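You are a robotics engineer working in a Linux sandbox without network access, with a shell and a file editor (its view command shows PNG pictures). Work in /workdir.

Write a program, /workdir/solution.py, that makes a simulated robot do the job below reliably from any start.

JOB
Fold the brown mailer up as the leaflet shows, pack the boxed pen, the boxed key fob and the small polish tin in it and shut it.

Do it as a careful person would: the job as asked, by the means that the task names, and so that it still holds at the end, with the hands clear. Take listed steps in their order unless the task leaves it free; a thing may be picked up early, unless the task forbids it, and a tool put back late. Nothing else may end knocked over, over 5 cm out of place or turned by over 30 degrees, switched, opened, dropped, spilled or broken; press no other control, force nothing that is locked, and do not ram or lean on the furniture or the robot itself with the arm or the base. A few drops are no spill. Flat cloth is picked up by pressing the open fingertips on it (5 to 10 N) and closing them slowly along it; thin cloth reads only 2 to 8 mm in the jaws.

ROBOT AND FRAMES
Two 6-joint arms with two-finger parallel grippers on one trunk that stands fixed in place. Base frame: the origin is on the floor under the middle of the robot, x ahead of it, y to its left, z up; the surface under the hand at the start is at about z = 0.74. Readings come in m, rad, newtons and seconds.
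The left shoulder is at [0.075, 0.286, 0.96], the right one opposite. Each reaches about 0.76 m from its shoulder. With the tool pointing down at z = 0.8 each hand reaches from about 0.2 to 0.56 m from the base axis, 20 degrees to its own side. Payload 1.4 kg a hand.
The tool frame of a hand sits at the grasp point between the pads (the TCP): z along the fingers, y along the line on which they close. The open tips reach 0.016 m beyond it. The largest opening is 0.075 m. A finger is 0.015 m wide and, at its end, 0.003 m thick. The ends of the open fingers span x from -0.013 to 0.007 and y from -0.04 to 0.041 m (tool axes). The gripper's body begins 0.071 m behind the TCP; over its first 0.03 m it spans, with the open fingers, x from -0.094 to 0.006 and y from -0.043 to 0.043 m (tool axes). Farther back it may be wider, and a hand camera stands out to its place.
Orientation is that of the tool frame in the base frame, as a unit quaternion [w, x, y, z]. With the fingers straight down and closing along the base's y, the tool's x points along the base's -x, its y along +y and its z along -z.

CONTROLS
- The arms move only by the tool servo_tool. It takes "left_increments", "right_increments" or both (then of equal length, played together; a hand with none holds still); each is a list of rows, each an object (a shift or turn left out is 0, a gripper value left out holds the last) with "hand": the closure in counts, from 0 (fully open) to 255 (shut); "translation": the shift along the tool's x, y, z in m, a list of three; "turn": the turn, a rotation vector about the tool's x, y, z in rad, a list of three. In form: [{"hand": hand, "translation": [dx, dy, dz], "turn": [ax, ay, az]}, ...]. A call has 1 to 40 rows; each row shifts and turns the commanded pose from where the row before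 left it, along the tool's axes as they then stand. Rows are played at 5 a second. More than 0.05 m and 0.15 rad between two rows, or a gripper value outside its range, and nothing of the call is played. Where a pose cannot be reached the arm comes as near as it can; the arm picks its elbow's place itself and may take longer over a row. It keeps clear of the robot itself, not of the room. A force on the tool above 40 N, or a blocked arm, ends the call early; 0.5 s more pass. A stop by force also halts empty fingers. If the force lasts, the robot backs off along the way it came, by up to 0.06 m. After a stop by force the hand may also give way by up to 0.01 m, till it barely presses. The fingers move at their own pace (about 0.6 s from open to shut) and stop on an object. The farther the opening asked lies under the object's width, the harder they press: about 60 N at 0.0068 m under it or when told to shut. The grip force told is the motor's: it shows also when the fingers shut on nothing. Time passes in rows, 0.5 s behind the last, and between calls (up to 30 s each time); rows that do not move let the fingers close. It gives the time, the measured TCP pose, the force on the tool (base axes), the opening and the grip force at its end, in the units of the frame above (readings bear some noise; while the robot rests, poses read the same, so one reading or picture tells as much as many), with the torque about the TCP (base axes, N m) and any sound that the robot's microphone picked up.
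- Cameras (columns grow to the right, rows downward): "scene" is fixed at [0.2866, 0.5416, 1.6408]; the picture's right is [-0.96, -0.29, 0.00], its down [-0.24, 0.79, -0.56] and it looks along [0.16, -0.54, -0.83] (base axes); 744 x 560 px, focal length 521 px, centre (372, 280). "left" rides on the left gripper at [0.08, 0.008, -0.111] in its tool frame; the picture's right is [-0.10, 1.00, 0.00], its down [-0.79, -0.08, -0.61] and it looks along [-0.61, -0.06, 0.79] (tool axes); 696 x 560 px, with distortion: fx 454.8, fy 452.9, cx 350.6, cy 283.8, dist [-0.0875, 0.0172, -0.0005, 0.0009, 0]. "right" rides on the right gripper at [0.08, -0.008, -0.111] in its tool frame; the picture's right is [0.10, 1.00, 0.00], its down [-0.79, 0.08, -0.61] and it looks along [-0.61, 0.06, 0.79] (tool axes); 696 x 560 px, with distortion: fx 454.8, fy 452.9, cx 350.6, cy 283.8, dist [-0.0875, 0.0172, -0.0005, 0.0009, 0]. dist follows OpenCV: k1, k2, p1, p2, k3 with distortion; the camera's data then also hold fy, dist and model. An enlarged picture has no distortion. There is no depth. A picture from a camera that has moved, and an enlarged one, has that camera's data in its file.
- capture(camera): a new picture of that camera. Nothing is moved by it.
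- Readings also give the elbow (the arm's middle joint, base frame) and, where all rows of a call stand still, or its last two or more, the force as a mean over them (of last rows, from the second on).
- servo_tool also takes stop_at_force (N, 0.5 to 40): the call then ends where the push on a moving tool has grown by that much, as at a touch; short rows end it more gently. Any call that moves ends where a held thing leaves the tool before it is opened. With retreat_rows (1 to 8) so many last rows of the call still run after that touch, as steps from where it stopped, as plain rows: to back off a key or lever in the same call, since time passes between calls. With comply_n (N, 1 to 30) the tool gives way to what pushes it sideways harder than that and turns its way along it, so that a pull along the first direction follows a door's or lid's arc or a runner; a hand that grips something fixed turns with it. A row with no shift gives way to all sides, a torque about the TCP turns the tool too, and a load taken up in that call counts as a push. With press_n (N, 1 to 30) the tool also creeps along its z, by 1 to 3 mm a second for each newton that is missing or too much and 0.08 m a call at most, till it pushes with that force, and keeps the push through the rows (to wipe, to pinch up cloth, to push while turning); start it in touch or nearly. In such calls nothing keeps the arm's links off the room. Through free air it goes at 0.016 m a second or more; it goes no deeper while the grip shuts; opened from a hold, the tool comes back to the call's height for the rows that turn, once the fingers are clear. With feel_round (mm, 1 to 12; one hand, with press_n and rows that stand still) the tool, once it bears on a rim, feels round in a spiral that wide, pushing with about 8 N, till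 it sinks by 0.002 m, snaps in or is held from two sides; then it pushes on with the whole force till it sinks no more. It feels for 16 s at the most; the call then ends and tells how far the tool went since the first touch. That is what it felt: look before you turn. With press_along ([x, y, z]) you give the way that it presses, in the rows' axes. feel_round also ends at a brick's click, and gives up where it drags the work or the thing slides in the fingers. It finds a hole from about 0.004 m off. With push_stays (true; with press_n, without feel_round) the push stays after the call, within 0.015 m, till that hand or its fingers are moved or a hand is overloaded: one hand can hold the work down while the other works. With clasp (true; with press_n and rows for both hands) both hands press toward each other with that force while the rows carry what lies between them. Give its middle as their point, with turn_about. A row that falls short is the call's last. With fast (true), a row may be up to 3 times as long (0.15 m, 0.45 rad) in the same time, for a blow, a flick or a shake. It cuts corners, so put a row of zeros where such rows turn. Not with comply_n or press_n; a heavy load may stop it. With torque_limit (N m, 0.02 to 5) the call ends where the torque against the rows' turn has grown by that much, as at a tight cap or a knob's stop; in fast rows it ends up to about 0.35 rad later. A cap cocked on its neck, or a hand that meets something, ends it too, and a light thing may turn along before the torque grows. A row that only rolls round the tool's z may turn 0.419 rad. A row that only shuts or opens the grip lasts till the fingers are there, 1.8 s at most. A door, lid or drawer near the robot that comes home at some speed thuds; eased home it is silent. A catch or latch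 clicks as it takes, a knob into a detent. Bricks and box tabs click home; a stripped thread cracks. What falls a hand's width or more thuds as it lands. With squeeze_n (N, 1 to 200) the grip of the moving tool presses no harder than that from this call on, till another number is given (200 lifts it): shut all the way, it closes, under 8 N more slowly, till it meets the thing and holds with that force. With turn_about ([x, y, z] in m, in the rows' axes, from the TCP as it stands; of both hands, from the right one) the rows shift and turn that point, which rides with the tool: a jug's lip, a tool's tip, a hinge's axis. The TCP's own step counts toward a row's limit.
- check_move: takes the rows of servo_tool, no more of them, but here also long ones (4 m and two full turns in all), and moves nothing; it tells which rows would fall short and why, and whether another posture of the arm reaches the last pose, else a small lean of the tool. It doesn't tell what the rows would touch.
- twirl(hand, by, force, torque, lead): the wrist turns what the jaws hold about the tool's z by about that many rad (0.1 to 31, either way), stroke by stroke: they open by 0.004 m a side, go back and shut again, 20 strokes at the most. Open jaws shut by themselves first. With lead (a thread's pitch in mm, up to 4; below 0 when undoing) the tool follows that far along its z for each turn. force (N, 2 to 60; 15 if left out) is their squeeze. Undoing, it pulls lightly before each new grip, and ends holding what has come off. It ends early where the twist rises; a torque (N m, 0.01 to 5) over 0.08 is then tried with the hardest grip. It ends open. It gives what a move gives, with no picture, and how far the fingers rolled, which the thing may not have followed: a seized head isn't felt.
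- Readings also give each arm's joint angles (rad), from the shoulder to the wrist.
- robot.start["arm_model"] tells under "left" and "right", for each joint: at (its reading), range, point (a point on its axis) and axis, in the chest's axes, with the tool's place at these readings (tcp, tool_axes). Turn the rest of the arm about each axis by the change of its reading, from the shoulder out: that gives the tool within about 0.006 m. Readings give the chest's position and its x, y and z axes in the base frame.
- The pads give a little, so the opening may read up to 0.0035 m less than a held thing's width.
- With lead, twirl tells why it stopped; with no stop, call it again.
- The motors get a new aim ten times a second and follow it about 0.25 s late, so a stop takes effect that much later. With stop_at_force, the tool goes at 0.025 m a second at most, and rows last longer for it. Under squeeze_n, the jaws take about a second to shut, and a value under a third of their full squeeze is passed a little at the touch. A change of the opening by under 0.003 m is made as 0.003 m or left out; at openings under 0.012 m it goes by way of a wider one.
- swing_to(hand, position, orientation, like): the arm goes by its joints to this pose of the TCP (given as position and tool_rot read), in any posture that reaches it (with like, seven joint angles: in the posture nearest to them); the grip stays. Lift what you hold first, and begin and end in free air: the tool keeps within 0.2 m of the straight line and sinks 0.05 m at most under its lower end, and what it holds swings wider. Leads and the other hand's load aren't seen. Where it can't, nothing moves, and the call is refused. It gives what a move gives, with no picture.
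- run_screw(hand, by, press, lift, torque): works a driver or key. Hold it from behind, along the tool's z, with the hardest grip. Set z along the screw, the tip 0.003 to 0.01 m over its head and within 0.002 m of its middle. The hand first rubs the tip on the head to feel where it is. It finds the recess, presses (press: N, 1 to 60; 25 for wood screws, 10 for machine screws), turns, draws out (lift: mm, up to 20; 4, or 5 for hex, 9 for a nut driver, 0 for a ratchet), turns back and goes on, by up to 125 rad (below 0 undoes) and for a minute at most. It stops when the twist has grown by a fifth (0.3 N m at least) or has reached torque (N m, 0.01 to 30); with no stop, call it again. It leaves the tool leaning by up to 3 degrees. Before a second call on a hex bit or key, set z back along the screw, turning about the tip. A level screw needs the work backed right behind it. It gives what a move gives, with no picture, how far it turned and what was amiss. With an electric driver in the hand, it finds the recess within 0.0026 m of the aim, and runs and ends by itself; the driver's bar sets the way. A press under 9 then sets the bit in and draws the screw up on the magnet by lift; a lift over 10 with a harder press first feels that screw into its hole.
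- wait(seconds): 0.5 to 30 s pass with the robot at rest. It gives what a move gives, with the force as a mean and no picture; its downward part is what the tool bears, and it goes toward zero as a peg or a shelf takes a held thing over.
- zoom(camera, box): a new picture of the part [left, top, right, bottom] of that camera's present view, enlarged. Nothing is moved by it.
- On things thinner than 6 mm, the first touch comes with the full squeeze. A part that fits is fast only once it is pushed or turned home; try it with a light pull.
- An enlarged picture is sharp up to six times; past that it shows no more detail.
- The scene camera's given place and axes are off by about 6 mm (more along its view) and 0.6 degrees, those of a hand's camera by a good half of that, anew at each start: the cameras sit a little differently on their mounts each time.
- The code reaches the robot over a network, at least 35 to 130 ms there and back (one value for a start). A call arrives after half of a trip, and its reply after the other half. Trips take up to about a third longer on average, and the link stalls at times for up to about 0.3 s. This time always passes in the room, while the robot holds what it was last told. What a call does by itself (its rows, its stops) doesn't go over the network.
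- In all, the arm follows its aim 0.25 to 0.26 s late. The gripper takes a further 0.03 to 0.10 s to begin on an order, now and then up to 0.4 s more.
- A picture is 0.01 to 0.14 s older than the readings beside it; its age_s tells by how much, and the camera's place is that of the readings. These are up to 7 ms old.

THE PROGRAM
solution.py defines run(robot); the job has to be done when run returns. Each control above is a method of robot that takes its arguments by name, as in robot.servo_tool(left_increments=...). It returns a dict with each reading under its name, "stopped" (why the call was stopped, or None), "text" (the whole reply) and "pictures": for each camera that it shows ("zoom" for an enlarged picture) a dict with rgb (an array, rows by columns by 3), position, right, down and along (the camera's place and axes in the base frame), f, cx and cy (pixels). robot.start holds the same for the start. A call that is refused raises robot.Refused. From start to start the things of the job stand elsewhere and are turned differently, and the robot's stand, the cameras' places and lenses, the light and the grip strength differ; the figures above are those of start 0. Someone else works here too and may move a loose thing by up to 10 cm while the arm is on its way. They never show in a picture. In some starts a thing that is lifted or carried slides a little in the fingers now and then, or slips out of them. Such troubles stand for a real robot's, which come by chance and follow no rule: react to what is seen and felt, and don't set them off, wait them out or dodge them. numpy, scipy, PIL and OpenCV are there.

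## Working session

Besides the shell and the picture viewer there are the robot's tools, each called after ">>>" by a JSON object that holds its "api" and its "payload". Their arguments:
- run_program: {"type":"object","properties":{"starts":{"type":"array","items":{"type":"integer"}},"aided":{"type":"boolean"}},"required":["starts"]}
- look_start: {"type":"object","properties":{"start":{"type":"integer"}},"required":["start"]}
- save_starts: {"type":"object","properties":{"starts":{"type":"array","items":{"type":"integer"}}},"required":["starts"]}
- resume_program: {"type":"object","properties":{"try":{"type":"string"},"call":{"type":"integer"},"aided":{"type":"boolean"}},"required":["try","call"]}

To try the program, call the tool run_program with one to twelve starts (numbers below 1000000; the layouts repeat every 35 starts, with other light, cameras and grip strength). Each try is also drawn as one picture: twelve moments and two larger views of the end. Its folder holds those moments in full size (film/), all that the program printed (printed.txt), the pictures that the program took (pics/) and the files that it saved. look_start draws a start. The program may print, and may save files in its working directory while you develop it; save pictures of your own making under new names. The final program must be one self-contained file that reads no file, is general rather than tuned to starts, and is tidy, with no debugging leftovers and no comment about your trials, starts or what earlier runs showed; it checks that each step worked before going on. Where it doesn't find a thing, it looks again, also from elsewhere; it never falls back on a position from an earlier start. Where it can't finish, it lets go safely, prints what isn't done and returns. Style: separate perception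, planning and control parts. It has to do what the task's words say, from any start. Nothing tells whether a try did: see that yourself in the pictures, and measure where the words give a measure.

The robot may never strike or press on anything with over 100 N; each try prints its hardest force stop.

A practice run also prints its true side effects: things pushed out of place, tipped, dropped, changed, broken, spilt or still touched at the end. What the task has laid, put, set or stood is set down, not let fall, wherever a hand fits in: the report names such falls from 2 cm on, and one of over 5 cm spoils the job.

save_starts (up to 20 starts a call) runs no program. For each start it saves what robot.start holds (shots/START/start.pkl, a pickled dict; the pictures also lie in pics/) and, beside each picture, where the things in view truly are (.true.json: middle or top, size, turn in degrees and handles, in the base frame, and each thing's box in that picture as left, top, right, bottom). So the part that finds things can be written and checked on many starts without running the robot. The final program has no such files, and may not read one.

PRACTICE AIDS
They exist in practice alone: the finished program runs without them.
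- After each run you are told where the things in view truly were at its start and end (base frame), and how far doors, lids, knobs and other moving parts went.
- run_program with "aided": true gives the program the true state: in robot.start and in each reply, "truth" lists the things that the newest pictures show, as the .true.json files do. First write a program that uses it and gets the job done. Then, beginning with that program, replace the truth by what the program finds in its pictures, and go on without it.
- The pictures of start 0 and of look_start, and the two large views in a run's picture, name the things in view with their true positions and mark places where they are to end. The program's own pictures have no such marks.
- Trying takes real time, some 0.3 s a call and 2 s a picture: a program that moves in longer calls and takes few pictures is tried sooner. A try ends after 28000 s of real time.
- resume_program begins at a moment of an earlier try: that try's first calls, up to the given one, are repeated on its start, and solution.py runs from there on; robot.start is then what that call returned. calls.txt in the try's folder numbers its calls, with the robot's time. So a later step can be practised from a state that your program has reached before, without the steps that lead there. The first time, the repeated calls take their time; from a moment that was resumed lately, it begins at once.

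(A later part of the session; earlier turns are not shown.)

```bash
cd /workdir; sed -n 1,400p src/moves.py
```

```text
from plan import *
# ======================================================================================================================
# Planning: moves on the mailer. Each holds many candidates side by side until one is picked.
# ======================================================================================================================

KEPT_SHARE, ELASTIC = 0.6, 12
STIFFNESS = 1.0
HOLDING = 15
LOCKING = 10, 16, 22, 28
GAP_TO_HOOK = 0.008


def tip_against(turn, point, direction, half_thickness=0.0025):
    """Pose of the shut gripper whose tip, coming along the direction, just touches the plane through the point."""
    corners = np.array([(x, y * half_thickness, 0) for x in (0.0055, -0.005) for y in (1, -1)])
    lead = (turned(np.swapaxes(turn, -1, -2), direction) @ corners.T).max(-1, keepdims=True)
    return pose(turn, point - direction * lead) @ shift(-Z * TIP)


def aimed_for(chain, tools, force, contact=Z * TIP):
    """Where the soft arm has to be sent so that it pushes with the force."""
    joints = chain.solve(tools)[0]
    return chain.tool(joints + chain.effort(joints, force, contact) * (1 / GAINS + FLEX))


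def crease_torque(name):
    """Torque at which a crease gives way."""
    outline = PANELS[name].outline
    on_crease = np.abs((outline - PANELS[name].hinge[:2]) @ PANELS[name].outward[:2]) < 1e-4
    return STIFFNESS * np.ptp(outline[on_crease] @ PANELS[name].axis[:2])


class Move:
    """Candidates for a move of one hand; the attributes named in varied hold a row for each."""
    varied, refinements = (), ()
    liking = 0

    def pick(self, which):
        move = type(self).__new__(type(self))
        move.__dict__.update(self.__dict__)
        for name in self.varied:
            setattr(move, name, getattr(self, name)[which])
        return move

    def stations(self):
        raise NotImplementedError

    def swept(self):
        """Spheres of the picked candidate's arm all along the move."""
        return np.array([station.spheres(self.hand, ...) for station in self.stations()])


class Press(Move):
    """The shut fingertips press on a level panel while the world goes through the given states."""
    varied = ('turn', 'spot', 'liking')
    width = 0

    def __init__(self, hand, worlds, spots, likings=0):
        turns = orientations(62.5, 12.5)
        which, where = grid(range(len(turns)), range(len(spots)))
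        self.hand, self.worlds = hand, worlds
        self.turn, self.spot = turns[which], np.c_[spots, np.full(len(spots), CARD)][where]
        self.liking = -0.15 * self.turn[:, 2, 2] + np.broadcast_to(likings, len(spots))[where]

    def at(self, place, height=0.0):
        return tip_against(self.turn, apply(place, self.spot) + Z * height, -Z)

    def clear(self, place):
        return self.at(place, 0.009) @ shift(-Z * 0.04)

    def strain(self, move):
        """How near the mailer is to spinning or tipping under this hold during the other hand's move."""
        place, worst = self.worlds[0].place, 0
        for point, force in move.loads():
            point, force = apply(inv(place), point), turned(inv(place), force)
            moment = np.cross(point - self.spot, force)
            bearing = self.spot[..., :2] + moment[..., 1::-1] * [1, -1] / (HOLDING - force[2])
            beyond = np.abs(bearing) - np.stack(np.broadcast_arrays(0.045, np.maximum(np.abs(self.spot[..., 1]), 0.08)), -1)
            worst = np.maximum(worst, np.abs(moment[..., 2]) + 10 * np.maximum(beyond, 0).max(-1))
        return worst

    def stations(self):
        touch = [name for name, frame in self.worlds[0].frames().items() if frame[2, 2] > 0.999] + ['table']
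        aimed = aimed_for(self.worlds[0].chains[self.hand], self.at(self.worlds[-1].place), -Z * HOLDING)
        return ([Station(aimed, 0, self.worlds[0].emptied(), ['table'], 0.5)]
                + [Station(self.at(world.place), 0, world, touch) for world in self.worlds[::-1]]
                + [Station(self.clear(world.place), 0, world) for world in (self.worlds[0], self.worlds[-1])])


class Clamp(Move):
    """The fingers take the finished side wall on their side while the world goes through the given states."""
    varied = ('turn', 'spot', 'liking')
    width = 0.036

    def __init__(self, hand, worlds):
        pitch, x, z = grid(np.arange(0, 76, 7.5), np.arange(-0.04, 0.001, 0.01), (0.048, 0.056))
        self.hand, self.worlds = hand, worlds
        self.turn = worlds[0].place[:3, :3] @ rot(Y, -pitch * DEG) @ axes(-Z, -X)
        self.spot = np.c_[x, np.full(len(x), 0.1 * SIGN[hand]), z]
        self.liking = -10 * (z - 0.048)

    def at(self, place, height=0.0):
        return pose(self.turn, apply(place, self.spot) + Z * height) @ shift(-Z * TIP)

    def clear(self, place):
        return self.at(place, 0.02) @ shift(-Z * 0.045)

    def strain(self, move):
        return 0

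    def stations(self):
        touch = carried(f'{self.hand} outer wall') + [f'{self.hand} front ear', f'{self.hand} back ear']
        first, last = self.worlds[0], self.worlds[-1]
        return ([Station(self.at(world.place), 0.012, world, touch, 0.08) for world in self.worlds[::-1]]
                + [Station(self.at(world.place), self.width, world, touch, 0.08) for world in (first, last)]
                + [Station(self.clear(world.place), self.width, world) for world in (first, last)])


class Sweep(Move):
    """A fingertip turns a panel about its crease by way of a spot on that panel or on one that it carries."""
    on_table, stiffer = False, 1.0

    def __init__(self, hand, world, name, carrier, end):
        self.hand, self.world, self.name, self.carrier = hand, world, name, carrier
        self.start, self.end = world.folds[name], end
        self.way, self.axis = np.sign(end - self.start), world.crease(name)[1]
        self.between = [each for each in carried(name)[1:] if carrier in carried(each)]
        self.stop = 90 if 'outer wall' in name else np.inf

    def bent(self, angle):
        """The share of its full torque with which the crease resists."""
        return np.clip((angle - self.start) / (ELASTIC + 0.6 * self.start), -1, 1)

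    def loaded(self, angle):
        """The world with the panel pushed to this angle. Past its stop, the creases farther out take the rest."""
        folds = {self.name: min(angle, self.stop)}
        for name in self.between:
            fold = self.world.folds[name] + self.bent(angle) * (5 + 4 * np.cos(min(angle, 90) * DEG))
            folds[name] = fold + (90 - fold) * max(angle - self.stop, 0) / 180
        return self.world.but(folds=folds)

    def relaxed(self, angle, share=1):
        """The world as the creases spring back from that push."""
        folds = self.loaded(angle).folds
        for name in [self.name] + self.between:
            rest = max(self.world.folds[name], KEPT_SHARE * (folds[name] - ELASTIC))
            folds[name] += share * (rest - folds[name])
        return self.world.but(folds=folds)

    def turn_in(self, world):
        swing = sum(world.folds[name] - self.world.folds[name] for name in [self.name] + self.between
                    if PANELS[name].axis @ PANELS[self.name].axis > 0.9)
        return rot(self.follow, swing * DEG) @ self.turn

    def angles(self):
        return np.linspace(self.start, self.end, int(abs(self.end - self.start) / 22) + 2)

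    def worlds(self):
        return [self.loaded(angle) for angle in self.angles()] + [self.relaxed(self.end)]

    def loads(self):
        return [(apply(self.loaded(a).frames()[self.carrier], self.spot), self.push(a)) for a in self.angles()]

    def lever(self, angle):
        """From the crease that is being bent to the spot."""
        world = self.loaded(angle)
        point, axis = world.crease(self.name if angle <= self.stop else self.between[0])
        arm = apply(world.frames()[self.carrier], self.spot) - point
        return arm - axis * (arm @ axis)[..., None]

    def ahead(self, angle):
        return unit(np.cross(self.axis, self.lever(angle)))

    def resistance(self, angle):
        return self.bent(angle) * crease_torque(self.name) / np.linalg.norm(self.lever(angle))

    def push(self, angle):
        """Force that it takes to keep the panel at this angle."""
        return self.ahead(angle) * self.resistance(angle) * self.stiffer

    def exits(self):
        return self.world, self.relaxed(self.end)

    def station(self, world):
        return Station(self.at(world), self.width, world, self.touch, self.reach)

    def stations(self):
        return ([self.station(self.loaded(angle)) for angle in self.angles()]
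                + [Station(self.clear(world), self.width, world) for world in self.exits()])


class Hook(Sweep):
    """The pad of an open finger takes a panel by its edge: by friction while it lies flat, else from behind."""
    varied = ('turn', 'follow', 'side', 'spot', 'liking')
    preload = 3.5

    def __init__(self, hand, world, name, carrier, end, spots, outward, width=OPEN):
        super().__init__(hand, world, name, carrier, end)
        self.outward, self.width = unit(np.r_[outward, 0]), width
        frame = world.frames()[carrier]
        raised = apply(frame, np.r_[spots[0], 0])[2] - TABLE
        self.on_table = raised < GAP_TO_HOOK
        self.depth = np.clip(raised - (0.001 if self.on_table else 0.0035), 0, 0.013)
        self.touch, self.reach = carried(name) + ['table'], 0.018 + self.depth
        along = turned(frame, np.cross(Z, self.outward))
        level = unit(np.cross(along, Z))
        tilt, lean, skew, follow, facing, where = grid(*self.choices(raised), (1, -1), range(len(spots)))
        square = axes(-Z, facing[:, None] * along)
        self.turn = rot(Z, skew * DEG) @ rot(along, tilt * DEG) @ rot(level, lean * DEG) @ square
        self.side, self.follow = np.sign(square[:, :, 1] @ level), np.outer(follow, self.axis)
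        self.spot = np.c_[spots, np.zeros(len(spots))][where]
        self.liking = -0.003 * np.abs(lean) - 0.008 * np.abs(skew) - 0.002 * np.abs(tilt - 12)
        self.liking += self.on_table * (0.4 * follow - 0.005 * np.abs(lean))

    def choices(self, raised):
        """Tilts under the edge, leans along it, skews, and shares of the panel's turn that the hand may follow."""
        if raised < GAP_TO_HOOK:
            return (10, 14), np.arange(-15, 16, 5), (-5, 0, 5), (0.6, 0.9)
        if self.start < 22:
            return (10, 20, 30), np.arange(-30, 31, 10), (-5, 0, 5), (0.15, 0.3, 0.5)
        return np.arange(-15, 61, 15), np.arange(-60, 61, 15), (-20, 0, 20), (0, 0.25, 0.5)

    def at(self, world, off=0.0):
        frame, turn = world.frames()[self.carrier], self.turn_in(world)
        normal, along = frame[:3, 2], turned(frame, np.cross(Z, self.outward))
        finger = turn[..., 2] - along * (turn[..., 2] @ along)[..., None]
        finger = unit(finger - normal * np.maximum(finger @ normal, 0)[..., None])
        side = np.asarray(self.side)[..., None]
        point = apply(frame, self.spot) + finger * self.depth + np.maximum(turn[..., 1] * side, [-1, -1, 0]) * off
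        lowest = TABLE + 0.005 * np.abs(turn[..., 2, 0])
        grounded = self.on_table and world.folds[self.name] == self.start
        point[..., 2] = lowest if grounded else np.maximum(point[..., 2], lowest)
        return pose(turn, point) @ shift(-Z * TIP - Y * side * self.width / 2)

    def clear(self, world):
        return self.at(world, 0.016) @ shift(-Z * (0.02 + self.depth))

    def inward(self, angle):
        return -turned(self.loaded(angle).frames()[self.carrier], self.outward)

    def push(self, angle):
        """Force on the panel: what turns it, and a push towards the crease that keeps the pad on the edge."""
        world = self.loaded(angle)
        slant = -self.turn_in(world)[:, 2] @ world.frames()[self.carrier][:3, 2]
        needed = 1 if self.on_table else np.clip(1.5 * slant - 0.8, 0, 1)
        return super().push(angle) + self.inward(angle) * self.preload * needed


class Push(Sweep):
    """The shut fingertips push on a panel's face."""
    varied = ('turn', 'follow', 'spot', 'liking')
    refinements = 0.15, 0.1, 0.06
    width, reach = 0, 0.04

    def __init__(self, hand, world, name, carrier, end, spots):
        super().__init__(hand, world, name, carrier, end)
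        turns, self.touch = orientations(90, 18, 10), [carrier]
        which, follow, where = grid(range(len(turns)), (0, 0.3, 0.6, 0.9), range(len(spots)))
        self.follow, self.liking = np.outer(follow, self.axis), -0.1 * follow - 0.1 * where
        self.turn = rot(self.follow, (self.start - end) / 2 * DEG) @ turns[which]
        self.spot = np.c_[spots, np.full(len(spots), CARD * (self.way < 0))][where]

    def scattered(self, spread, copies=16):
        """The candidates, each along with others like it."""
        move = self.pick(np.repeat(np.arange(len(self.turn)), copies))
        first, last = np.random.default_rng(0).normal(0, spread, (2, len(move.turn), 3))
        first[::copies] = last[::copies] = 0
        move.turn = rot(first) @ move.turn
        move.follow = move.follow + (last - first) / max(abs(self.end - self.start) * DEG, 1)
        return move

    def at(self, world, off=0.0):
        frame = world.frames()[self.carrier]
        direction = self.way * frame[:3, 2]
        return tip_against(self.turn_in(world), apply(frame, self.spot) - direction * off, direction)

    def clear(self, world):
        return self.at(world, 0.016) @ shift(-Z * 0.03)

    def station(self, world):
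        """The finger's flank may meet the panel's edge, but must not reach far through its plane."""
        frame = world.frames()[self.carrier] @ shift(Z * (0.012 if self.way > 0 else -0.029))
        return super().station(world.but(things={'beyond': Slab(frame, PANELS[self.carrier].sides, 0.02)}))


class Ear(Push):
    """Pushes an ear in while the fingertips sink, so that their friction draws its wall in rather than out."""

    def __init__(self, hand, world, name, end):
        self.wall = PANELS[name].parent
        self.leaning = min(world.folds[self.wall], 84)
        spots = np.array([(0.092, 0.146), (0.098, 0.146)]) * [1 if 'back' in name else -1, SIGN[hand]]
        super().__init__(hand, world.but(folds={self.wall: self.leaning}), name, name, end, spots)

    def loaded(self, angle):
        return self.world.but(folds={self.name: angle, self.wall: np.interp(angle, (60, self.end), (self.leaning, 88))})

    def at(self, world, off=0.0):
        drawn = (world.folds[self.wall] - self.leaning) / (88 - self.leaning)
        return shift(-Z * 0.018 * drawn ** 2) @ super().at(world, off)

    def push(self, angle):
        return super().push(angle) - Z * np.interp(angle, (80, 120), (0, 1))


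class Rock(Push):
    """Pressing on the raised lid rocks the blank on its back crease, so that its front comes off the table."""

    def __init__(self, hand, world):
        spots = [(x, y * SIGN[hand]) for x in (0.16, 0.18) for y in (0.02, 0.06)]
        super().__init__(hand, world, 'back wall', 'lid', world.folds['back wall'] - 17, spots)

    def loaded(self, angle):
        return rocked(self.world, self.start - angle)

    def relaxed(self, angle, share=1):
        return self.loaded(angle + share * (self.start - angle))

    def resistance(self, angle):
        return -0.3


class Recline(Push):
    """Bends the lid back, out of the way of the side walls."""

    def __init__(self, hand, world, end):
        super().__init__(hand, world, 'lid', 'lid', end, [(0.22, y * SIGN[hand]) for y in (0, 0.04, 0.08)])

    def relaxed(self, angle, share=1):
        return self.loaded(angle * (1 - 0.8 * share))

    def resistance(self, angle):
        return -0.6


def rocked(world, angle):
    point, axis = world.crease('back wall')
    return world.but(about(point, axis, -angle * DEG) @ world.place)


class Prop(Hook):
    """A finger goes under the front wall while the blank is rocked, and bears it when the floor is pressed down."""
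    preload = 1

    def __init__(self, hand, rock):
        spots = [(-0.1315, y * SIGN[hand]) for y in (0.04, 0.075)]
        super().__init__(hand, rock.world.but(folds={'front wall': 27}), 'front wall', 'front wall', 42, spots, (-1, 0))
        self.depth, self.reach, self.lifted = 0.018, 0.036, rock.loaded(rock.end)
        self.liking = self.liking + 0.8 * self.turn[:, :, 2] @ self.world.place[:3, 0]

    def choices(self, raised):
        return np.arange(25, 51, 5), np.arange(-30, 31, 10), (-20, -10, 0, 10, 20), (0,)

    def bent(self, angle):
        return 1

    def relaxed(self, angle, share=1):
        return self.loaded(angle + share * (KEPT_SHARE * (angle - ELASTIC) - angle))

    def stations(self):
        return super().stations() + [Station(tools, self.width, self.lifted, self.touch, self.reach)
                                     for tools in (self.at(self.world), self.clear(self.world))]


class Tug(Sweep):
    """The fingers take an ear by its faces and draw its wall upright."""
    varied = ('turn', 'spot', 'liking')
    width, follow, reach = 0.034, np.zeros(3), 0.05

    def __init__(self, hand, world, wall):
        ear, way = f'{hand} {wall.split()[0]} ear', 1 if wall == 'back wall' else -1
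        super().__init__(hand, world.but(folds={ear: 88}), wall, ear, max(world.folds[wall] + 1, 92))
        self.between, self.touch = [], [f'{hand} front ear', f'{hand} back ear']
        pitch, lean, facing, y = grid(np.arange(-60, 61, 5), (-6, 0, 6), (1, -1), (0.126, 0.134))
        self.turn = world.place[:3, :3] @ rot(X, lean * DEG) @ rot(Y, pitch * DEG) @ axes(-Z, facing[:, None] * X)
        self.spot = np.c_[np.full(len(y), 0.107 * way), y * SIGN[hand], np.full(len(y), CARD / 2)]
        self.liking = -0.002 * np.abs(pitch) - 0.02 * np.abs(lean) - 10 * (y - 0.126)

    def at(self, world):
        return pose(self.turn, apply(world.frames()[self.carrier], self.spot)) @ shift(-Z * TIP)

    def clear(self, world):
        return shift(Z * 0.04) @ self.at(world)

    def push(self, angle):
        return 2.5 * self.ahead(angle) - 10 * Z

    def exits(self):
        return self.world, self.loaded(self.end)


class Roll(Sweep):
    """One of the open fingers rolls an inner wall over and down, until the two stand on either side of the wall.

    The hand leans so far that its heel can then press on the wall's top."""
    varied = ('turn', 'spot', 'liking')
    width, follow, reach = OPEN, np.zeros(3), 0.075

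    def __init__(self, hand, world):
        super().__init__(hand, world, f'{hand} outer wall', f'{hand} inner wall', 228)
```

```bash
cd /workdir; sed -n 400,800p src/moves.py
```

```text
        super().__init__(hand, world, f'{hand} outer wall', f'{hand} inner wall', 228)
        self.touch = carried(self.name) + [f'{hand} front ear', f'{hand} back ear']
        self.thrust = 0.2 * world.place[:3, 0] - Z
        pitch, skew, x = grid((42, 45, 48), (-6, 0, 6), (0.015, 0.025))
        self.turn = world.place[:3, :3] @ rot(Z, skew * DEG) @ rot(Y, -pitch * DEG) @ axes(-Z, -X)
        self.spot = np.c_[x, np.full(len(x), 0.228 * SIGN[hand]), 0 * x]
        self.liking = -0.01 * np.abs(pitch - 45) - 0.03 * np.abs(skew) + 5 * x

    def at(self, world, off=0.0):
        frame = world.frames()[self.carrier]
        direction = frame[:3, 2]
        corner = tip_against(self.turn, apply(frame, self.spot) - direction * off, direction, 0.0015)
        return corner @ shift(Y * SIGN[self.hand] * (OPEN / 2 + 0.0015))

    def astride(self, height=0.006):
        """Where the fingers close on the double wall, with the heel so far above it."""
        heel = self.spot * X + [-0.06, 0.1 * SIGN[self.hand], HEIGHT + CARD + height]
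        return pose(self.turn, apply(self.world.place, heel)) @ shift(-HEEL)

    def clear(self, world):
        return shift(turned(world.frames()[self.carrier], Y * SIGN[self.hand] * 0.035)) @ self.at(world, 0.018)

    def exits(self):
        return self.world,

    def worlds(self):
        return [self.loaded(angle) for angle in self.angles()]

    def stations(self):
        done = self.loaded(270)
        aimed = aimed_for(self.world.chains[self.hand], self.astride(0), self.thrust * LOCKING[-1], HEEL)
        return super().stations() + [Station(self.astride(), OPEN, done, self.touch, 0.11),
                                     Station(aimed, 0, done.emptied(), ['table'], 0.5),
                                     Station(shift(Z * 0.075) @ self.astride(), 0.05, done)]


class Wing(Sweep):
    """One of the open fingers turns a lid wing in until the jaws can squeeze it flat on the lid."""
    varied = ('turn', 'side', 'spot', 'liking')
    width, follow, reach = OPEN, np.zeros(3), 0.06

    def __init__(self, hand, world):
        name = f'{hand} lid wing'
        super().__init__(hand, world, name, name, 128)
        self.touch = [name]
        pitch, skew, self.side = grid(np.arange(0, 56, 5), (-8, 0, 8), (1, -1))
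        inward = axes(-Y * SIGN[hand], np.outer(self.side, -X * SIGN[hand]))
        self.turn = world.frames()['lid'][:3, :3] @ rot(X, skew * DEG) @ rot(Z, -pitch * SIGN[hand] * DEG) @ inward
        self.side = np.sign(self.turn[:, :, 1] @ world.frames()['lid'][:3, 2])
        self.spot = np.tile([0.192, 0.139 * SIGN[hand], 0], (len(pitch), 1))
        self.liking = -0.004 * pitch - 0.02 * np.abs(skew)

    def loaded(self, angle):
        sway = 13 * self.bent(angle) * np.cos(angle * DEG) * np.interp(angle, (self.end, 160), (1, 0))
        return self.world.but(folds={self.name: angle, 'lid': self.world.folds['lid'] + sway})

    def relaxed(self, angle, share=1):
        world = self.loaded(angle + share * (95 - angle))
        return world.but(folds={'lid': world.folds['lid'] * (1 - share) + self.world.folds['lid'] * share})

    def at(self, world, off=0.0, width=OPEN):
        frame = world.frames()[self.carrier]
        corner = tip_against(self.turn, apply(frame, self.spot) - frame[:3, 2] * off, frame[:3, 2], 0.0015)
        return corner @ shift(-Y * np.asarray(self.side)[..., None] * (width / 2 + 0.0015))

    def clear(self, world):
        return self.at(world, 0.016) @ shift(-Z * 0.035)

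    def squeezing(self):
        """Poses and openings with which the jaws close on wing and lid."""
        widths = np.linspace(OPEN, 0.012, 8)
        angles = np.linspace(self.end, 172, 8)
        return [self.at(self.loaded(angle), 0, width) for angle, width in zip(angles, widths)], widths

    def stations(self):
        flat = Station(self.squeezing()[0][-1], 0.012, self.loaded(172), [self.name, 'lid'], 0.09)
        return super().stations() + [flat]


class Flap(Sweep):
    """The fingers take the tuck flap by its faces and bend it while the lid leans back."""
    varied = ('grasp', 'spot', 'liking')
    width, reach = 0.04, 0.05

    def __init__(self, hand, world, end=120, recline=-60):
        super().__init__(hand, world, 'tuck flap', 'tuck flap', end)
        self.touch, self.recline = ['tuck flap'], recline - world.folds['lid']
        skew, facing, y = grid(np.arange(-45, 46, 15), (1, -1), (-0.04, 0, 0.04))
        self.grasp = rot(Z, skew * DEG) @ axes(-X, facing[:, None] * Y)
        self.spot = np.c_[np.full(len(y), 0.28), y, np.full(len(y), CARD / 2)]
        self.liking = -0.002 * np.abs(skew) - 2 * np.abs(y)

    @property
    def turn(self):
        return self.at(self.world)[..., :3, :3]

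    def loaded(self, angle):
        share = (angle - self.start) / (self.end - self.start)
        return self.world.but(folds={self.name: angle, 'lid': self.world.folds['lid'] + share * self.recline})

    def relaxed(self, angle, share=1):
        world = super().relaxed(angle, share)
        bend = world.folds['lid'] - self.world.folds['lid']
        return world.but(folds={'lid': world.folds['lid'] - share * 0.55 * bend})

    def at(self, world, off=0.0):
        return world.frames()[self.carrier] @ pose(self.grasp, self.spot) @ shift(-Z * (TIP + off))

    def clear(self, world):
        return self.at(world, 0.055)

    def push(self, angle):
        return -3 * self.bent(angle) * self.loaded(angle).frames()['lid'][:3, 2]


PITCHES = np.arange(-52.5, 53, 7.5)


def grasp_on_item(pitch):
    """Pose of the tool in the frame of the item that it holds across."""
    turn = rot(X, pitch * DEG) @ axes(-Z, Y)
    return pose(turn, np.multiply.outer(0.003 + 0.005 * np.abs(turn[..., 2, 0]), Z)) @ shift(-Z * TIP)


class Take(Move):
    """The fingers close across an item. One that is hard to reach is taken askew and turns as they close."""
    varied = ('pitch', 'tools', 'liking')

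    def __init__(self, hand, world, name):
        self.hand, self.world, self.name, across = hand, world, name, ITEMS[name][0]
        self.width = min(across + 0.034, OPEN)
        yaws, skews = (np.arange(0, 360, 15), [0]) if name == 'tin' else ((0, 180), (-30, -15, 0, 15, 30))
        self.pitch, yaw, skew, tilt = grid(PITCHES, yaws, skews, (-14, -7, 0, 7, 14))
        raised = np.outer(np.abs(np.sin(tilt * DEG)) * (across / 2 + 0.006), Z)
        turn = rot(Z, (yaw + skew) * DEG) @ rot(Y, tilt * DEG)
        self.tools = world.things[name].frame @ pose(turn, raised) @ grasp_on_item(self.pitch)
        self.liking = -0.002 * np.abs(self.pitch) - 0.015 * np.abs(skew) - 0.03 * np.abs(tilt)

    def above(self, height=0.05):
        return shift(Z * height) @ self.tools @ shift(-Z * height / 3)

    def stations(self):
        world = self.world.without(self.name)
        return [Station(self.tools, self.width, world, ['board', 'table', 'floor'], 0.03),
                Station(self.above(), self.width, self.world)]


def free_spots(world, name):
    """Where an item may be set down, as x, y, turn and liking: the pen at the back, the others side by side."""
    xs, ys, yaws = {'fob': (np.arange(-0.016, 0.031, 0.002), (-0.044, -0.036, -0.028, 0.028, 0.036, 0.044), (0, 180)),
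                    'pen': (np.arange(0.024, 0.035, 0.002), (-0.006, 0, 0.006), (0, 180)),
                    'tin': (np.arange(-0.02, 0.029, 0.004), np.arange(-0.05, 0.051, 0.01), np.arange(0, 360, 30))}[name]
    x, y, yaw = grid(xs, ys, yaws)
    outlines = apply(world.place, outline_of_item(name) + np.c_[x, y, 0 * x + 0.01][:, None])
    room = np.min([world.things[other].distance(outlines).min(1) for other in world.packed() if other != name]
                  + [np.full(len(x), 0.01)], 0)
    liking = 25 * room + {'pen': 60 * x - 10 * np.abs(y), 'fob': 10 * np.abs(y), 'tin': 0}[name]
    return np.c_[x, y, yaw, liking][room > 0.002]


class Put(Move):
    """The hand sets the item that it holds down in the mailer."""
    varied = ('pitch', 'put', 'liking')

    def __init__(self, hand, world, name, pitches, likings=0):
        self.hand, self.world, self.name, across = hand, world.without(name), name, ITEMS[name][0]
        spots, self.width = free_spots(world, name), across + 0.006
        tilts = (-20, -10, 0, 10, 20) if name == 'tin' else np.arange(-30, 31, 5)
        which, tilt, raised, where = grid(range(len(pitches)), tilts, (0.005, 0.013), range(len(spots)))
        x, y, yaw, liking = spots[where].T
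        raised = np.maximum(raised, np.abs(np.sin(tilt * DEG)) * (across / 2 + 0.003) + 0.002)
        self.put = world.place @ pose(rot(Z, yaw * DEG) @ rot(Y, tilt * DEG), np.c_[x, y, CARD + raised])
        self.pitch = np.asarray(pitches)[which]
        self.liking = liking + np.broadcast_to(likings, len(pitches))[which] - 0.003 * np.abs(tilt) - 15 * raised

    def at(self, height=0.0):
        """The way in leans towards the front, clear of the lid."""
        return shift(height * (Z - 0.25 * self.world.place[:3, 0])) @ self.put @ grasp_on_item(self.pitch)

    def cargo(self):
        return apply(inv(grasp_on_item(self.pitch)), outline_of_item(self.name, 16))

    def stations(self):
        return [Station(self.at(height), self.width, self.world, ['floor', 'table']) for height in (0, 0.03, 0.095)]


class Shut(Move):
    """One fingertip bends the tuck flap in, the other joins it behind the lid, and the two lead it into the box.

    The tip only holds on the flap by the edge of its pad, so the hand has to be as upright as it can."""
    varied = ('lean', 'facing', 'first', 'upright', 'spot', 'liking')
    reach, bent, tucked = 0.052, 4, 64

    def __init__(self, hand, world):
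        self.hand, self.world = hand, world
        self.lean, self.facing, self.first, self.upright, y = grid(
            np.arange(-52.5, 53, 7.5), (1, -1), (0, 10, 20), (-10, -5, 0, 5), (-0.02, 0, 0.02))
        self.spot = np.outer(y, Y)
        self.liking = -0.003 * np.abs(self.lean) - 0.002 * self.first - 0.03 * self.upright - 3 * np.abs(y)

    def state(self, lid, flap):
        return self.world.but(folds={'lid': lid, 'tuck flap': flap})

    def states(self):
        """Lid angle, flap angle, and how far the rear finger stands off the lid, all along the move."""
        lid, flap = self.world.folds['lid'], self.world.folds['tuck flap']
        over = max(lid + 12, 23)
        return np.array([(lid, flap, 1), (lid + 0.3 * (over - lid), flap + 9, 1), (over - 2, flap + 17, 1),
                         (over, max(flap + 25, 95), 0), (over + 2, 113, 0), (max(over + 4, 46), 113, 0),
                         (self.tucked, 110, 0)])

    def at(self, lid, flap, apart):
        """Tool pose and opening with a fingertip on each side of the fold."""
        frames = panel_frames(self.state(lid, flap).folds)
        front = apply(frames['tuck flap'], PANELS['tuck flap'].hinge * X + X * self.reach)
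        early = np.interp(lid + flap, (40, 90), (1, 0))
        pitch = np.maximum(early * self.first + (1 - early) * self.upright, lid + flap / 2 - 90)
        closing, normal = turned(rot(Y, -pitch * DEG), X), frames['lid'][:3, 2]
        chord = (apply(frames['lid'], X * 0.2) - front) @ normal / (closing @ normal)
        width = np.minimum(chord + apart * (OPEN - chord), OPEN)
        turn = rot(Y, -pitch * DEG) @ rot(X, self.lean * DEG) @ axes(-Z, np.multiply.outer(self.facing, Y))
        return self.world.place @ pose(turn, front + self.spot + closing * width[..., None] / 2) @ shift(-Z * TIP), width

    def pressing(self, lid):
        """Pose of the open hand whose rear fingertip bears on the lid."""
        tool, width = self.at(*self.states()[-1])
        rear = PANELS['tuck flap'].hinge * X - X * self.reach
        first, last = (apply(self.state(angle, 90).frames()['lid'], rear) for angle in (self.tucked, lid))
        side = np.sign(tool[..., :3, 1] @ self.world.place[:3, 0])
        return shift(last - first) @ tool @ shift(-Y * (side * (OPEN - width) / 2)[..., None])

    def clear(self):
        behind = -self.world.frames()['tuck flap'][:3, 2] * 0.02
        return shift(behind + Z * 0.02) @ self.at(*self.states()[0])[0]

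    def away(self):
        return shift(Z * 0.09) @ self.pressing(90) @ shift(-Z * 0.06)

    def stations(self):
        touch, shut = ['lid', 'tuck flap', 'front wall'], self.state(90, 90)
        leading = [(*self.at(*state), self.state(*state[:2])) for state in self.states()]
        return ([Station(tools, np.mean(width), world, touch, 0.06) for tools, width, world in leading]
                + [Station(self.pressing(90), OPEN, shut, touch, 0.06), Station(self.clear(), OPEN, self.world),
                   Station(self.away(), OPEN, shut)])


def ranked(move, others=None):
    """The possible candidates, best first, with their merits."""
    merits = rate(move.hand, move.stations(), others)
    for spread in move.refinements:
        move = move.pick(np.argsort(-merits - move.liking)[:30]).scattered(spread)
        merits = rate(move.hand, move.stations(), others)
    order = np.argsort(-merits - move.liking)
    order = order[merits[order] > GOOD_ENOUGH]
    return move.pick(order), merits[order]


def best(moves, others=None):
    """The best candidate of any of the moves and its merit, or None."""
    found = [(move.pick(0), merits[0]) for move, merits in (ranked(move, others) for move in moves) if len(merits)]
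    return max(found, key=lambda each: each[1] + each[0].liking, default=(None, -1))


def best_pair(move, holder, tries=14):
    """The best candidates of a move and of the other hand's hold that keep clear of each other, and their merit."""
    move, merits = ranked(move)
    if not len(merits):
        return None, None, -np.inf
    holder, hold_merits = ranked(holder)
    result, top = (None, None, -np.inf), -np.inf
    if len(hold_merits):
        some = np.unique(np.geomspace(1, len(hold_merits), 500).astype(int) - 1)
        holder, hold_merits = holder.pick(some), hold_merits[some]
        held = np.array([station.spheres(holder.hand, ...) for station in holder.stations()[:2]])
        for k in np.unique(np.geomspace(1, len(merits), tries).astype(int) - 1):
            one = move.pick(k)
            if merits[k] + one.liking + holder.liking.max() <= top:
                break
            both = np.minimum(np.minimum(hold_merits, merits[k]), merit(apart(held, one.swept()).min(0)))
            scores = np.where(both > GOOD_ENOUGH, both + holder.liking + one.liking - holder.strain(one), -np.inf)
            if scores.max() > top:
                top, result = scores.max(), (one, holder.pick(scores.argmax()), scores.max())
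    return result


class Gaze(Move):
    """The hand's camera looks at a point from free air."""
    varied = ('tools', 'liking')

    def __init__(self, hand, world, point, mount, width, distances=(0.24, 0.3), steepest=60):
        turns = orientations(steepest, 15)
        which, distance = grid(range(len(turns)), distances)
        cameras = pose(turns[which] @ rot(X, -0.12), point - turns[which][:, :, 2] * distance[:, None])
        self.hand, self.world, self.width, self.tools = hand, world, width, cameras @ inv(mount)
        self.liking = np.zeros(len(which))

    def stations(self):
        return [Station(tools, self.width, self.world) for tools in (self.tools, self.tools @ shift(Z * 0.03))]


FLOOR_SPOTS = [(x, y) for x in (-0.03, -0.01, 0.01, 0.03) for y in (-0.08, -0.03, 0.03, 0.08)]


def side_spots(hand):
    return [(x, y * SIGN[hand]) for x in (-0.04, -0.02, 0, 0.02, 0.04) for y in (0.125, 0.145, 0.165)]


def free_edges(name):
    """Who may take a wall by which edge: hand, panel, spots on its edge and the way outward there."""
    if name == 'back wall':
        return [('left', 'left lid wing', [(0.2372, 0.112), (0.2345, 0.1195)], (0.94, 0.34))]
    if name == 'front wall':
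        return [(hand, name, [(-0.1315, y) for y in (-0.075, -0.04, 0.04, 0.075)], (-1, 0)) for hand in HANDS]
    side = name.split()[0]
    return [(side, f'{side} inner wall', [(x, 0.249 * SIGN[side]) for x in (0, -0.03, 0.03)], (0, SIGN[side]))]


def wall_moves(world, name, peak):
    """The next moves towards bending a wall to the peak angle, each with the spots where the other hand may hold."""
    options = []
    for hand, carrier, spots, outward in free_edges(name):
        raised = apply(world.frames()[carrier], np.r_[spots[0], 0])[2] - TABLE
        if raised < GAP_TO_HOOK:
            end, width, holds = 42 if carrier == name else 30, OPEN, FLOOR_SPOTS
        elif 'outer' in name:
            end, width, holds = peak, OPEN, FLOOR_SPOTS
        elif world.folds[name] < 22:
            end, width, holds = 90, OPEN, FLOOR_SPOTS
        else:
            end, width, holds = peak, 0.032, FLOOR_SPOTS + side_spots(OTHER[hand])
        options.append((Hook(hand, world, name, carrier, end, spots, outward, width), holds))
    return options


def rocking_moves(world):
    """How one hand rocks the blank, the other props the front wall, and the first then presses the floor down."""
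    plans = []
    for hand in HANDS:
        rock, quality = best([Rock(hand, world.but())])
        if rock:
            prop = Prop(OTHER[hand], rock)
            prop = prop.pick(rate(prop.hand, prop.stations()[:1], rock.swept()) > GOOD_ENOUGH)
            spots = [(x, y) for x, y in FLOOR_SPOTS if abs(x) < 0.02]
            prop, holder, score = best_pair(prop, Press(hand, prop.worlds(), spots))
            plans += [(min(quality + 0.5, score), rock, prop, holder)] if prop else []
    if not plans:
        raise Trouble('no way to get under the front wall')
    return max(plans, key=lambda plan: plan[0])[1:]


def ear_moves(world, name, peak):
    side = name.split()[0]
    return [(Ear(side, world, name, peak), FLOOR_SPOTS + side_spots(OTHER[side]))]


def places_between(first, last, count):
    ends = [(*place[:2, 3], heading(place)) for place in (first, last)]
    return on_table(*np.linspace(*ends, count).T)


def drag_presses(world, goal):
    """A press for each hand with which the two drag the mailer to the goal."""
    worlds = [world.but(place) for place in places_between(world.place, goal, 3)]
    presses, others = {}, None
    for hand in HANDS[::-1]:
        spots = [(x, y * SIGN[hand]) for x in (0, 0.035) for y in (0.07, 0.14, 0.21)]
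        presses[hand], _ = best([Press(hand, worlds, spots, [-abs(abs(y) - 0.14) - x for x, y in spots])], others)
        if presses[hand] is None:
            raise Trouble(f'the {hand} hand cannot drag the mailer')
        others = presses[hand].swept()
    return presses
```

```bash
cd /workdir; cat src/job.py
```

```text
from ctl import *
from vis import find_blank, fit_flat, find_tips, fit_mount
# ======================================================================================================================
# The job
# ======================================================================================================================

PARKED = {'left': pose(rot(Z, 0.9) @ rot(Y, -0.3) @ axes(-Z, -X), [0.29, 0.58, 0.97]),
          'right': pose(rot(Z, -0.2) @ rot(Y, -0.3) @ axes(-Z, -X), [0.36, -0.4, 0.97])}


def fit_chain(chain, mount, sightings):
    """Joint offsets and base pose that best explain where the camera was seen to be."""
    spread = np.repeat([0.015, 0.05, 0.012, 0.008], 3)
    joints, cameras, weights = map(np.array, zip(*sightings))

    def misfit(values):
        chain.offset = values[:6] * spread[:6]
        chain.base = shift(chain.points[0]) @ twist(values[6:] * spread[6:]) @ shift(-chain.points[0])
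        errors = inv(cameras) @ chain.tool(joints) @ mount
        errors = np.c_[errors[:, :3, 3], rotvec(errors[:, :3, :3])]
        return np.r_[values, (weights @ errors[..., None]).ravel()]

    return misfit(least_squares(misfit, np.zeros(12), loss='soft_l1', f_scale=2, max_nfev=30).x)[12:].reshape(-1, 6)


class Job:
    def __init__(self, robot):
        self.world = World()
        self.body = Body(robot, self.world)
        self.arms = self.body.arms

    def park(self, hand):
        self.body.travel(hand, PARKED[hand])

    def calibrate(self, hand):
        arm, place = self.arms[hand], self.world.place
        options = [ranked(Gaze(hand, self.world, apply(place, [x, y * SIGN[hand], 0]), arm.mount, OPEN, steepest=45),
                          self.arms[OTHER[hand]].spheres())
                   for x, y in ((0, 0.1), (0.12, 0.06), (0, -0.05))]
        tools = np.concatenate([gaze.tools[merits > 0.8] for gaze, merits in options])
        joints = arm.chain.solve(tools)[0] * [1.5, 1.5, 1.5, 1, 1, 0.6]
        chosen = [np.linalg.norm(joints - joints.mean(0), axis=1).argmin()]
        while len(chosen) < 7:
            chosen.append(np.linalg.norm(joints[:, None] - joints[chosen], axis=2).min(1).argmax())
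        views, postures = [], []
        for k in sorted(chosen, key=lambda k: joints[k, 5]):
            self.body.travel(hand, tools[k], OPEN)
            views.append(self.body.look(hand))
            postures.append(arm.joints)
        arm.mount = fit_mount(views[0], find_tips(views, hand), hand)
        for coarse in (True, False):
            sightings, info = [], []
            for view, joints in zip(views, postures):
                camera, weight, _, count, share = fit_flat(view, inv(place) @ arm.chain.tool(joints) @ arm.mount, coarse,
                                                           (14, 9, 6, 4, 3, 3) if coarse else (8, 5, 3, 3))
                info.append((count, round(float(share), 2)))
                if count > 50 and share > 0.6:
                    spread = np.linalg.inv(weight + np.eye(6)) + np.diag(np.repeat([0.0007, 0.002], 3) ** 2)
                    sightings.append((joints, place @ camera, np.linalg.cholesky(np.linalg.inv(spread)).T))
            errors = fit_chain(arm.chain, arm.mount, sightings)
        print(hand, info, np.linalg.norm(errors, axis=1), arm.chain.offset / DEG)
        arm.goal = arm.tool
        self.park(hand)

    holder = None

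    def make_room(self, move):
        """Park the other arm if it is in the way of the move."""
        other = OTHER[move.hand]
        if apart(move.swept(), self.arms[other].spheres()).min() < 0.015:
            self.park(other)

    def press(self, press, force, raised=0.0):
        """Press the mailer on the table, where it may be raised so far."""
        body, hand, place = self.body, press.hand, press.worlds[0].place
        body.travel(hand, shift(Z * raised) @ press.clear(place), 0)
        body.go(hand, press.at(place, raised + 0.006))
        body.settle(hand, 0.003, 1)
        body.go(hand, press.at(place, -0.001), step=0.003)
        body.bear(hand, -Z * force)

    def lift_off(self, hand):
        lifted = shift(Z * 0.01) @ self.arms[hand].goal
        self.body.bear(hand, np.zeros(3))
        self.body.go(hand, lifted, lifted @ shift(-Z * 0.04))

    def let_go(self):
        holder, self.holder = self.holder, None
        if holder:
            self.lift_off(holder.hand)

    def drag(self, goal):
        self.let_go()
        presses = drag_presses(self.world, goal)
        for press in presses.values():
            self.tell(press)
            self.make_room(press)
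            self.press(press, 5)
        start = self.world.place
        count = int(max(gap(start @ shift(Y * y), goal @ shift(Y * y))[0] for y in (-0.2, 0.2)) / 0.008) + 4
        aims = {}
        for hand, press in presses.items():
            path = [press.at(place, -0.001) for place in places_between(start, goal, count)]
            pull = 2 * unit(path[-1][:3, 3] - path[0][:3, 3]) - 5 * Z
            aims[hand] = self.arms[hand].aims(path + path[-1:], [pull] * count + [-5 * Z])
        self.body.send(aims)
        self.world.place = goal
        for hand in HANDS:
            self.lift_off(hand)

    def brace(self, options):
        """Choose among the moves, and hold the mailer for it unless the present hold will do."""
        if self.holder:
            hand = self.holder.hand
            held, contact = self.holder.swept()[:2], self.holder.stations()[1].contact
            usable = [move for move, spots in options if move.hand != hand and tuple(self.holder.spot[:2]) in spots
                      and min(world.clearance(held[1], *contact) for world in move.worlds()) > 0.006]
            move, quality = best(usable, held)
            if move and quality - self.holder.strain(move) > 0.3:
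                return move
        pairs = [best_pair(move, Press(OTHER[move.hand], move.worlds(), spots)) for move, spots in options]
        move, holder, quality = max(pairs, key=lambda pair: pair[2])
        if move is None:
            raise Trouble(f'no way to fold the {options[0][0].name}')
        self.let_go()
        self.tell(holder, quality)
        self.make_room(holder)
        self.press(holder, HOLDING)
        self.holder = holder
        return move

    def crease(self, name, moves, least, aim):
        """Bend a panel until it stays at the least angle or more."""
        peak = aim / KEPT_SHARE + ELASTIC
        for _ in range(7):
            if self.world.folds[name] >= least:
                return
            move = self.brace(moves(self.world, name, peak))
            self.tell(move)
            self.fold(move)
            self.sync(move.hand)
            if move.end == peak:
                peak = min(peak + max(aim - self.world.folds[name] - 2, 0) / KEPT_SHARE, peak + 20, 178)
        raise Trouble(f'the {name} does not stay folded')

    def prop_front(self):
        """Give the front wall a first bend, so that a finger can get behind it."""
        body, world, level = self.body, self.world, self.world.place
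        self.let_go()
        rock, prop, holder = rocking_moves(world)
        for move in (rock, prop, holder):
            self.tell(move)
        self.make_room(rock)
        self.engage(rock)
        self.sweep(rock)
        world.place = prop.lifted.place
        body.travel(prop.hand, prop.clear(prop.world), prop.width)
        body.go(prop.hand, prop.at(prop.world, 0.015), prop.at(prop.world))
        body.settle(prop.hand)
        self.note('under', prop)
        self.withdraw(rock, rock.end)
        world.place = rocked(rock.world, 10).place
        self.press(holder, HOLDING, 0.015)
        world.place, self.holder = level, holder
        self.note('pressed', prop)
        body.bear(prop.hand, prop.push(prop.start))
        self.withdraw(prop, self.sweep(prop))

    def sweep(self, move):
        """Follow the panel's arc in stages; returns the angle at which the finger stopped."""
        arm, angles = self.arms[move.hand], [move.start]
        while (left := abs(move.end - angles[-1])) > 1e-6:
            angles.append(angles[-1] + move.way * min(0.008 / np.linalg.norm(move.lever(angles[-1])) / DEG, 6, left))
        for stage in np.array_split(angles[1:], len(angles) // (16 if move.on_table else 6) + 1):
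            self.body.follow(move.hand, [move.at(move.loaded(angle)) for angle in stage], [move.push(angle) for angle in stage])
            error = apply(arm.tool, Z * TIP) - apply(arm.goal, Z * TIP)
            self.note('stage', move)
            if isinstance(move, Hook) and error @ move.inward(stage[-1]) > 0.012 or np.linalg.norm(error) > 0.028:
                return stage[-1]
            ahead = move.ahead(stage[-1])
            missing = -(error @ ahead) / arm.give(ahead)
            move.stiffer = np.clip(move.stiffer + 0.7 * missing / move.resistance(stage[-1]), 0.5, 2.2)
        if move.end > 100:
            self.body.settle(move.hand, 0.003, 2)
            self.note('settled', move)
        return move.end

    def engage(self, move):
        """Bring the finger to the panel."""
        body, hand = self.body, move.hand
        body.travel(hand, move.clear(move.world), move.width)
        near, there = move.at(move.world, 0.015), move.at(move.world)
        if move.on_table:
            body.go(hand, shift(Z * 0.005) @ near)
            body.settle(hand)
            body.go(hand, shift(-Z * 0.002) @ near, step=0.003)
            body.bear(hand, -2 * Z)
            body.go(hand, shift(-Z * 0.002) @ there, step=0.003, force=-2 * Z)
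            body.bear(hand, move.push(move.start) - Z)
        else:
            body.go(hand, near)
            body.settle(hand, 0.002, 2)
            body.go(hand, there, step=0.004)
            body.bear(hand, move.push(move.start))
        self.note('in', move)

    def withdraw(self, move, peak):
        """Let the panel spring back, and take the finger away."""
        shares, rest = np.linspace(0, 1, 9)[1:], move.relaxed(peak)
        self.body.follow(move.hand, [move.at(move.relaxed(peak, share)) for share in shares],
                         [move.push(peak) * (1 - share) ** 2 for share in shares])
        self.body.go(move.hand, move.at(rest, 0.016), move.clear(rest))
        self.world.folds = rest.folds
        self.note('off', move)

    def fold(self, move):
        self.engage(move)
        self.withdraw(move, self.sweep(move))

    def plan(self, move):
        """The best candidate of the move that keeps clear of the other arm where it is."""
        move, _ = best([move], self.arms[OTHER[move.hand]].spheres())
        self.tell(move)
        return move

    def tug(self, hand, wall, meanwhile):
        """Hold a wall upright by its ear while the other hand does something."""
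        body = self.body
        move = self.plan(Tug(hand, self.world, wall))
        body.travel(hand, move.clear(move.world), move.width)
        body.settle(hand, 0.003, 1)
        body.go(hand, move.at(move.world))
        body.pinch(hand, 20)
        self.note('grasp %.4f' % self.arms[hand].width, move)
        body.bear(hand, -6 * Z)
        angles = np.linspace(move.start, move.end, 8)
        body.follow(hand, [move.at(move.loaded(angle)) for angle in angles], [move.push(angle) for angle in angles])
        self.note('drawn', move)
        meanwhile()
        body.bear(hand, np.zeros(3))
        body.grip(hand, move.width, squeeze_n=200)
        body.go(hand, move.clear(move.loaded(move.end)))
        self.sync(hand)
        self.note('off', move)

    def roll(self, move):
        """Roll an inner wall over the ears and pinch the double wall."""
        body, side, arm = self.body, move.hand, self.arms[move.hand]
        self.engage(move)
        if self.sweep(move) != move.end:
            raise Trouble(f'the {side} inner wall is stuck')
        body.go(side, move.astride(0.004), step=0.005)
        body.grip(side, 0.032)
        body.settle(side, 0.002)
        self.world.folds = move.loaded(270).folds
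        for _ in range(30):
            body.pinch(side, 60, 12)
            self.note('pinch %.4f' % arm.width, move)
            if arm.width < 0.01:
                return
        raise Trouble(f'the {side} inner wall does not go down')

    def lock(self, move):
        """Press the pinched double wall down until its tabs click into the floor."""
        body, side, arm = self.body, move.hand, self.arms[move.hand]
        clicks, arm.contact, outward = body.clicks, HEEL, 3 * SIGN[side] * self.world.place[:3, 1]
        body.bear(side, outward)
        body.grip(side, 0.013)
        body.go(side, move.astride(-0.002), step=0.003, force=outward)
        for force in LOCKING:
            if body.clicks == clicks or force < 20:
                body.bear(side, outward + move.thrust * force)
                self.note('press %d %.4f' % (force, arm.width), move)
        body.bear(side, np.zeros(3))
        arm.contact = Z * TIP
        if body.clicks == clicks:
            raise Trouble(f'the tabs of the {side} wall do not click')

    def clamp(self, clamp):
        body, hand, place = self.body, clamp.hand, clamp.worlds[0].place
        body.travel(hand, clamp.clear(place), clamp.width)
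        body.settle(hand, 0.003, 1)
        body.go(hand, clamp.at(place, 0.02), clamp.at(place))
        body.settle(hand, 0.002, 1)
        body.pinch(hand, 25)
        body.bear(hand, -6 * Z)
        self.holder = clamp

    def unclamp(self):
        clamp, self.holder = self.holder, None
        self.body.bear(clamp.hand, np.zeros(3))
        self.body.grip(clamp.hand, clamp.width, squeeze_n=200)
        self.body.go(clamp.hand, clamp.at(self.world.place, 0.02), clamp.clear(self.world.place))

    def fold_wing(self, move):
        body, hand = self.body, move.hand
        self.engage(move)
        if self.sweep(move) == move.end:
            path, widths = move.squeezing()
            body.follow(hand, path, width=widths)
            self.note('squeezing', move)
            body.pinch(hand, 20)
            self.note('squeezed %.4f' % self.arms[hand].width, move)
            body.follow(hand, path[::-1], width=widths[::-1], squeeze_n=200)
        self.withdraw(move, move.end)

    def fold_flap(self, move):
        body, hand = self.body, move.hand
        body.travel(hand, move.clear(move.world), move.width)
        body.settle(hand, 0.003, 1)
        body.go(hand, move.at(move.world))
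        body.pinch(hand, 25)
        self.note('grasp %.4f' % self.arms[hand].width, move)
        angles = np.linspace(move.start, move.end, 24)
        for stage in np.array_split(angles, 4):
            body.follow(hand, [move.at(move.loaded(angle)) for angle in stage], [move.push(angle) for angle in stage])
            self.note('stage', move)
        shares, rest = np.linspace(0, 1, 9)[1:], move.relaxed(move.end)
        body.follow(hand, [move.at(move.relaxed(move.end, share)) for share in shares])
        body.grip(hand, move.width, squeeze_n=200)
        body.go(hand, move.clear(rest))
        self.world.folds = rest.folds
        self.note('off', move)

    def take(self, move):
        body, hand = self.body, move.hand
        body.travel(hand, move.above(), move.width)
        body.settle(hand, 0.002, 2)
        self.sync(hand, False)
        body.go(hand, move.above(0.012))
        body.settle(hand, 0.002, 2)
        body.go(hand, move.tools, step=0.004)
        body.settle(hand, 0.002, 1)
        body.pinch(hand, 10, 9)
        self.note('grasp %.4f' % self.arms[hand].width, move)
        del self.world.things[move.name]
        body.go(hand, move.above(), shift(Z * 0.03) @ move.above())
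        self.sync(hand, False)

    def put(self, move):
        body, hand = self.body, move.hand
        body.travel(hand, move.at(0.095), cargo=move.cargo())
        self.sync(hand, False)
        for height in (0.06, 0.02, 0):
            body.go(hand, move.at(height), step=0.006)
            body.settle(hand, 0.002, 2)
            self.note('down %.4f' % self.arms[hand].width, move)
        body.grip(hand, move.width, squeeze_n=200)
        body.go(hand, move.at(0.03), move.at(0.095))
        put = inv(self.world.place) @ move.put
        self.world.things[move.name] = Slab.item(move.name, self.world.place @ pose(rot(Z, heading(put)), [*put[:2, 3], CARD]))

    def pack(self, name):
        take, merits = ranked(Take('right', self.world.but(), name))
        pitches, first = np.unique(take.pitch, return_index=True)
        put = self.plan(Put('right', self.world.but(), name, pitches, (merits + take.liking)[first]))
        take = take.pick(first[list(pitches).index(put.pitch)])
        print(take.pitch, take.liking, (inv(self.world.place) @ put.put)[:3] * [10, 10, 10, 1e3])
        self.take(take)
        self.put(put)

    def shut(self, move):
        body, hand, states = self.body, move.hand, move.states()
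        body.travel(hand, move.clear(), OPEN)
        body.settle(hand, 0.003, 1)
        body.go(hand, move.at(*states[0])[0])
        self.note('in', move)
        for k in range(1, len(states)):
            tools, widths = zip(*(move.at(*state) for state in np.linspace(states[k - 1], states[k], 7)[1:]))
            body.follow(hand, list(tools), -2 * Z, widths)
            body.settle(hand, 0.003, 1)
            self.world.folds = move.state(*states[k, :2]).folds
            self.sync(hand, False)
            self.note('stage %.4f %s' % (self.arms[hand].width, states[k, :2]), move)
        path = line(self.arms[hand].goal, [move.pressing(move.tucked + 2)], 0.003)
        body.follow(hand, path, -2 * Z, np.linspace(widths[-1], OPEN, len(path) + 1)[1:])
        self.note('opened', move)
        for angle in (78, 90):
            body.go(hand, move.pressing(angle), step=0.004, force=-4 * Z)
            self.note('down', move)
        for force in (8, 14):
            body.bear(hand, -force * Z)
            self.note('press', move)
        body.bear(hand, np.zeros(3))
        body.go(hand, move.pressing(90) @ shift(-Z * 0.06), move.away())
        self.note('off', move)
```

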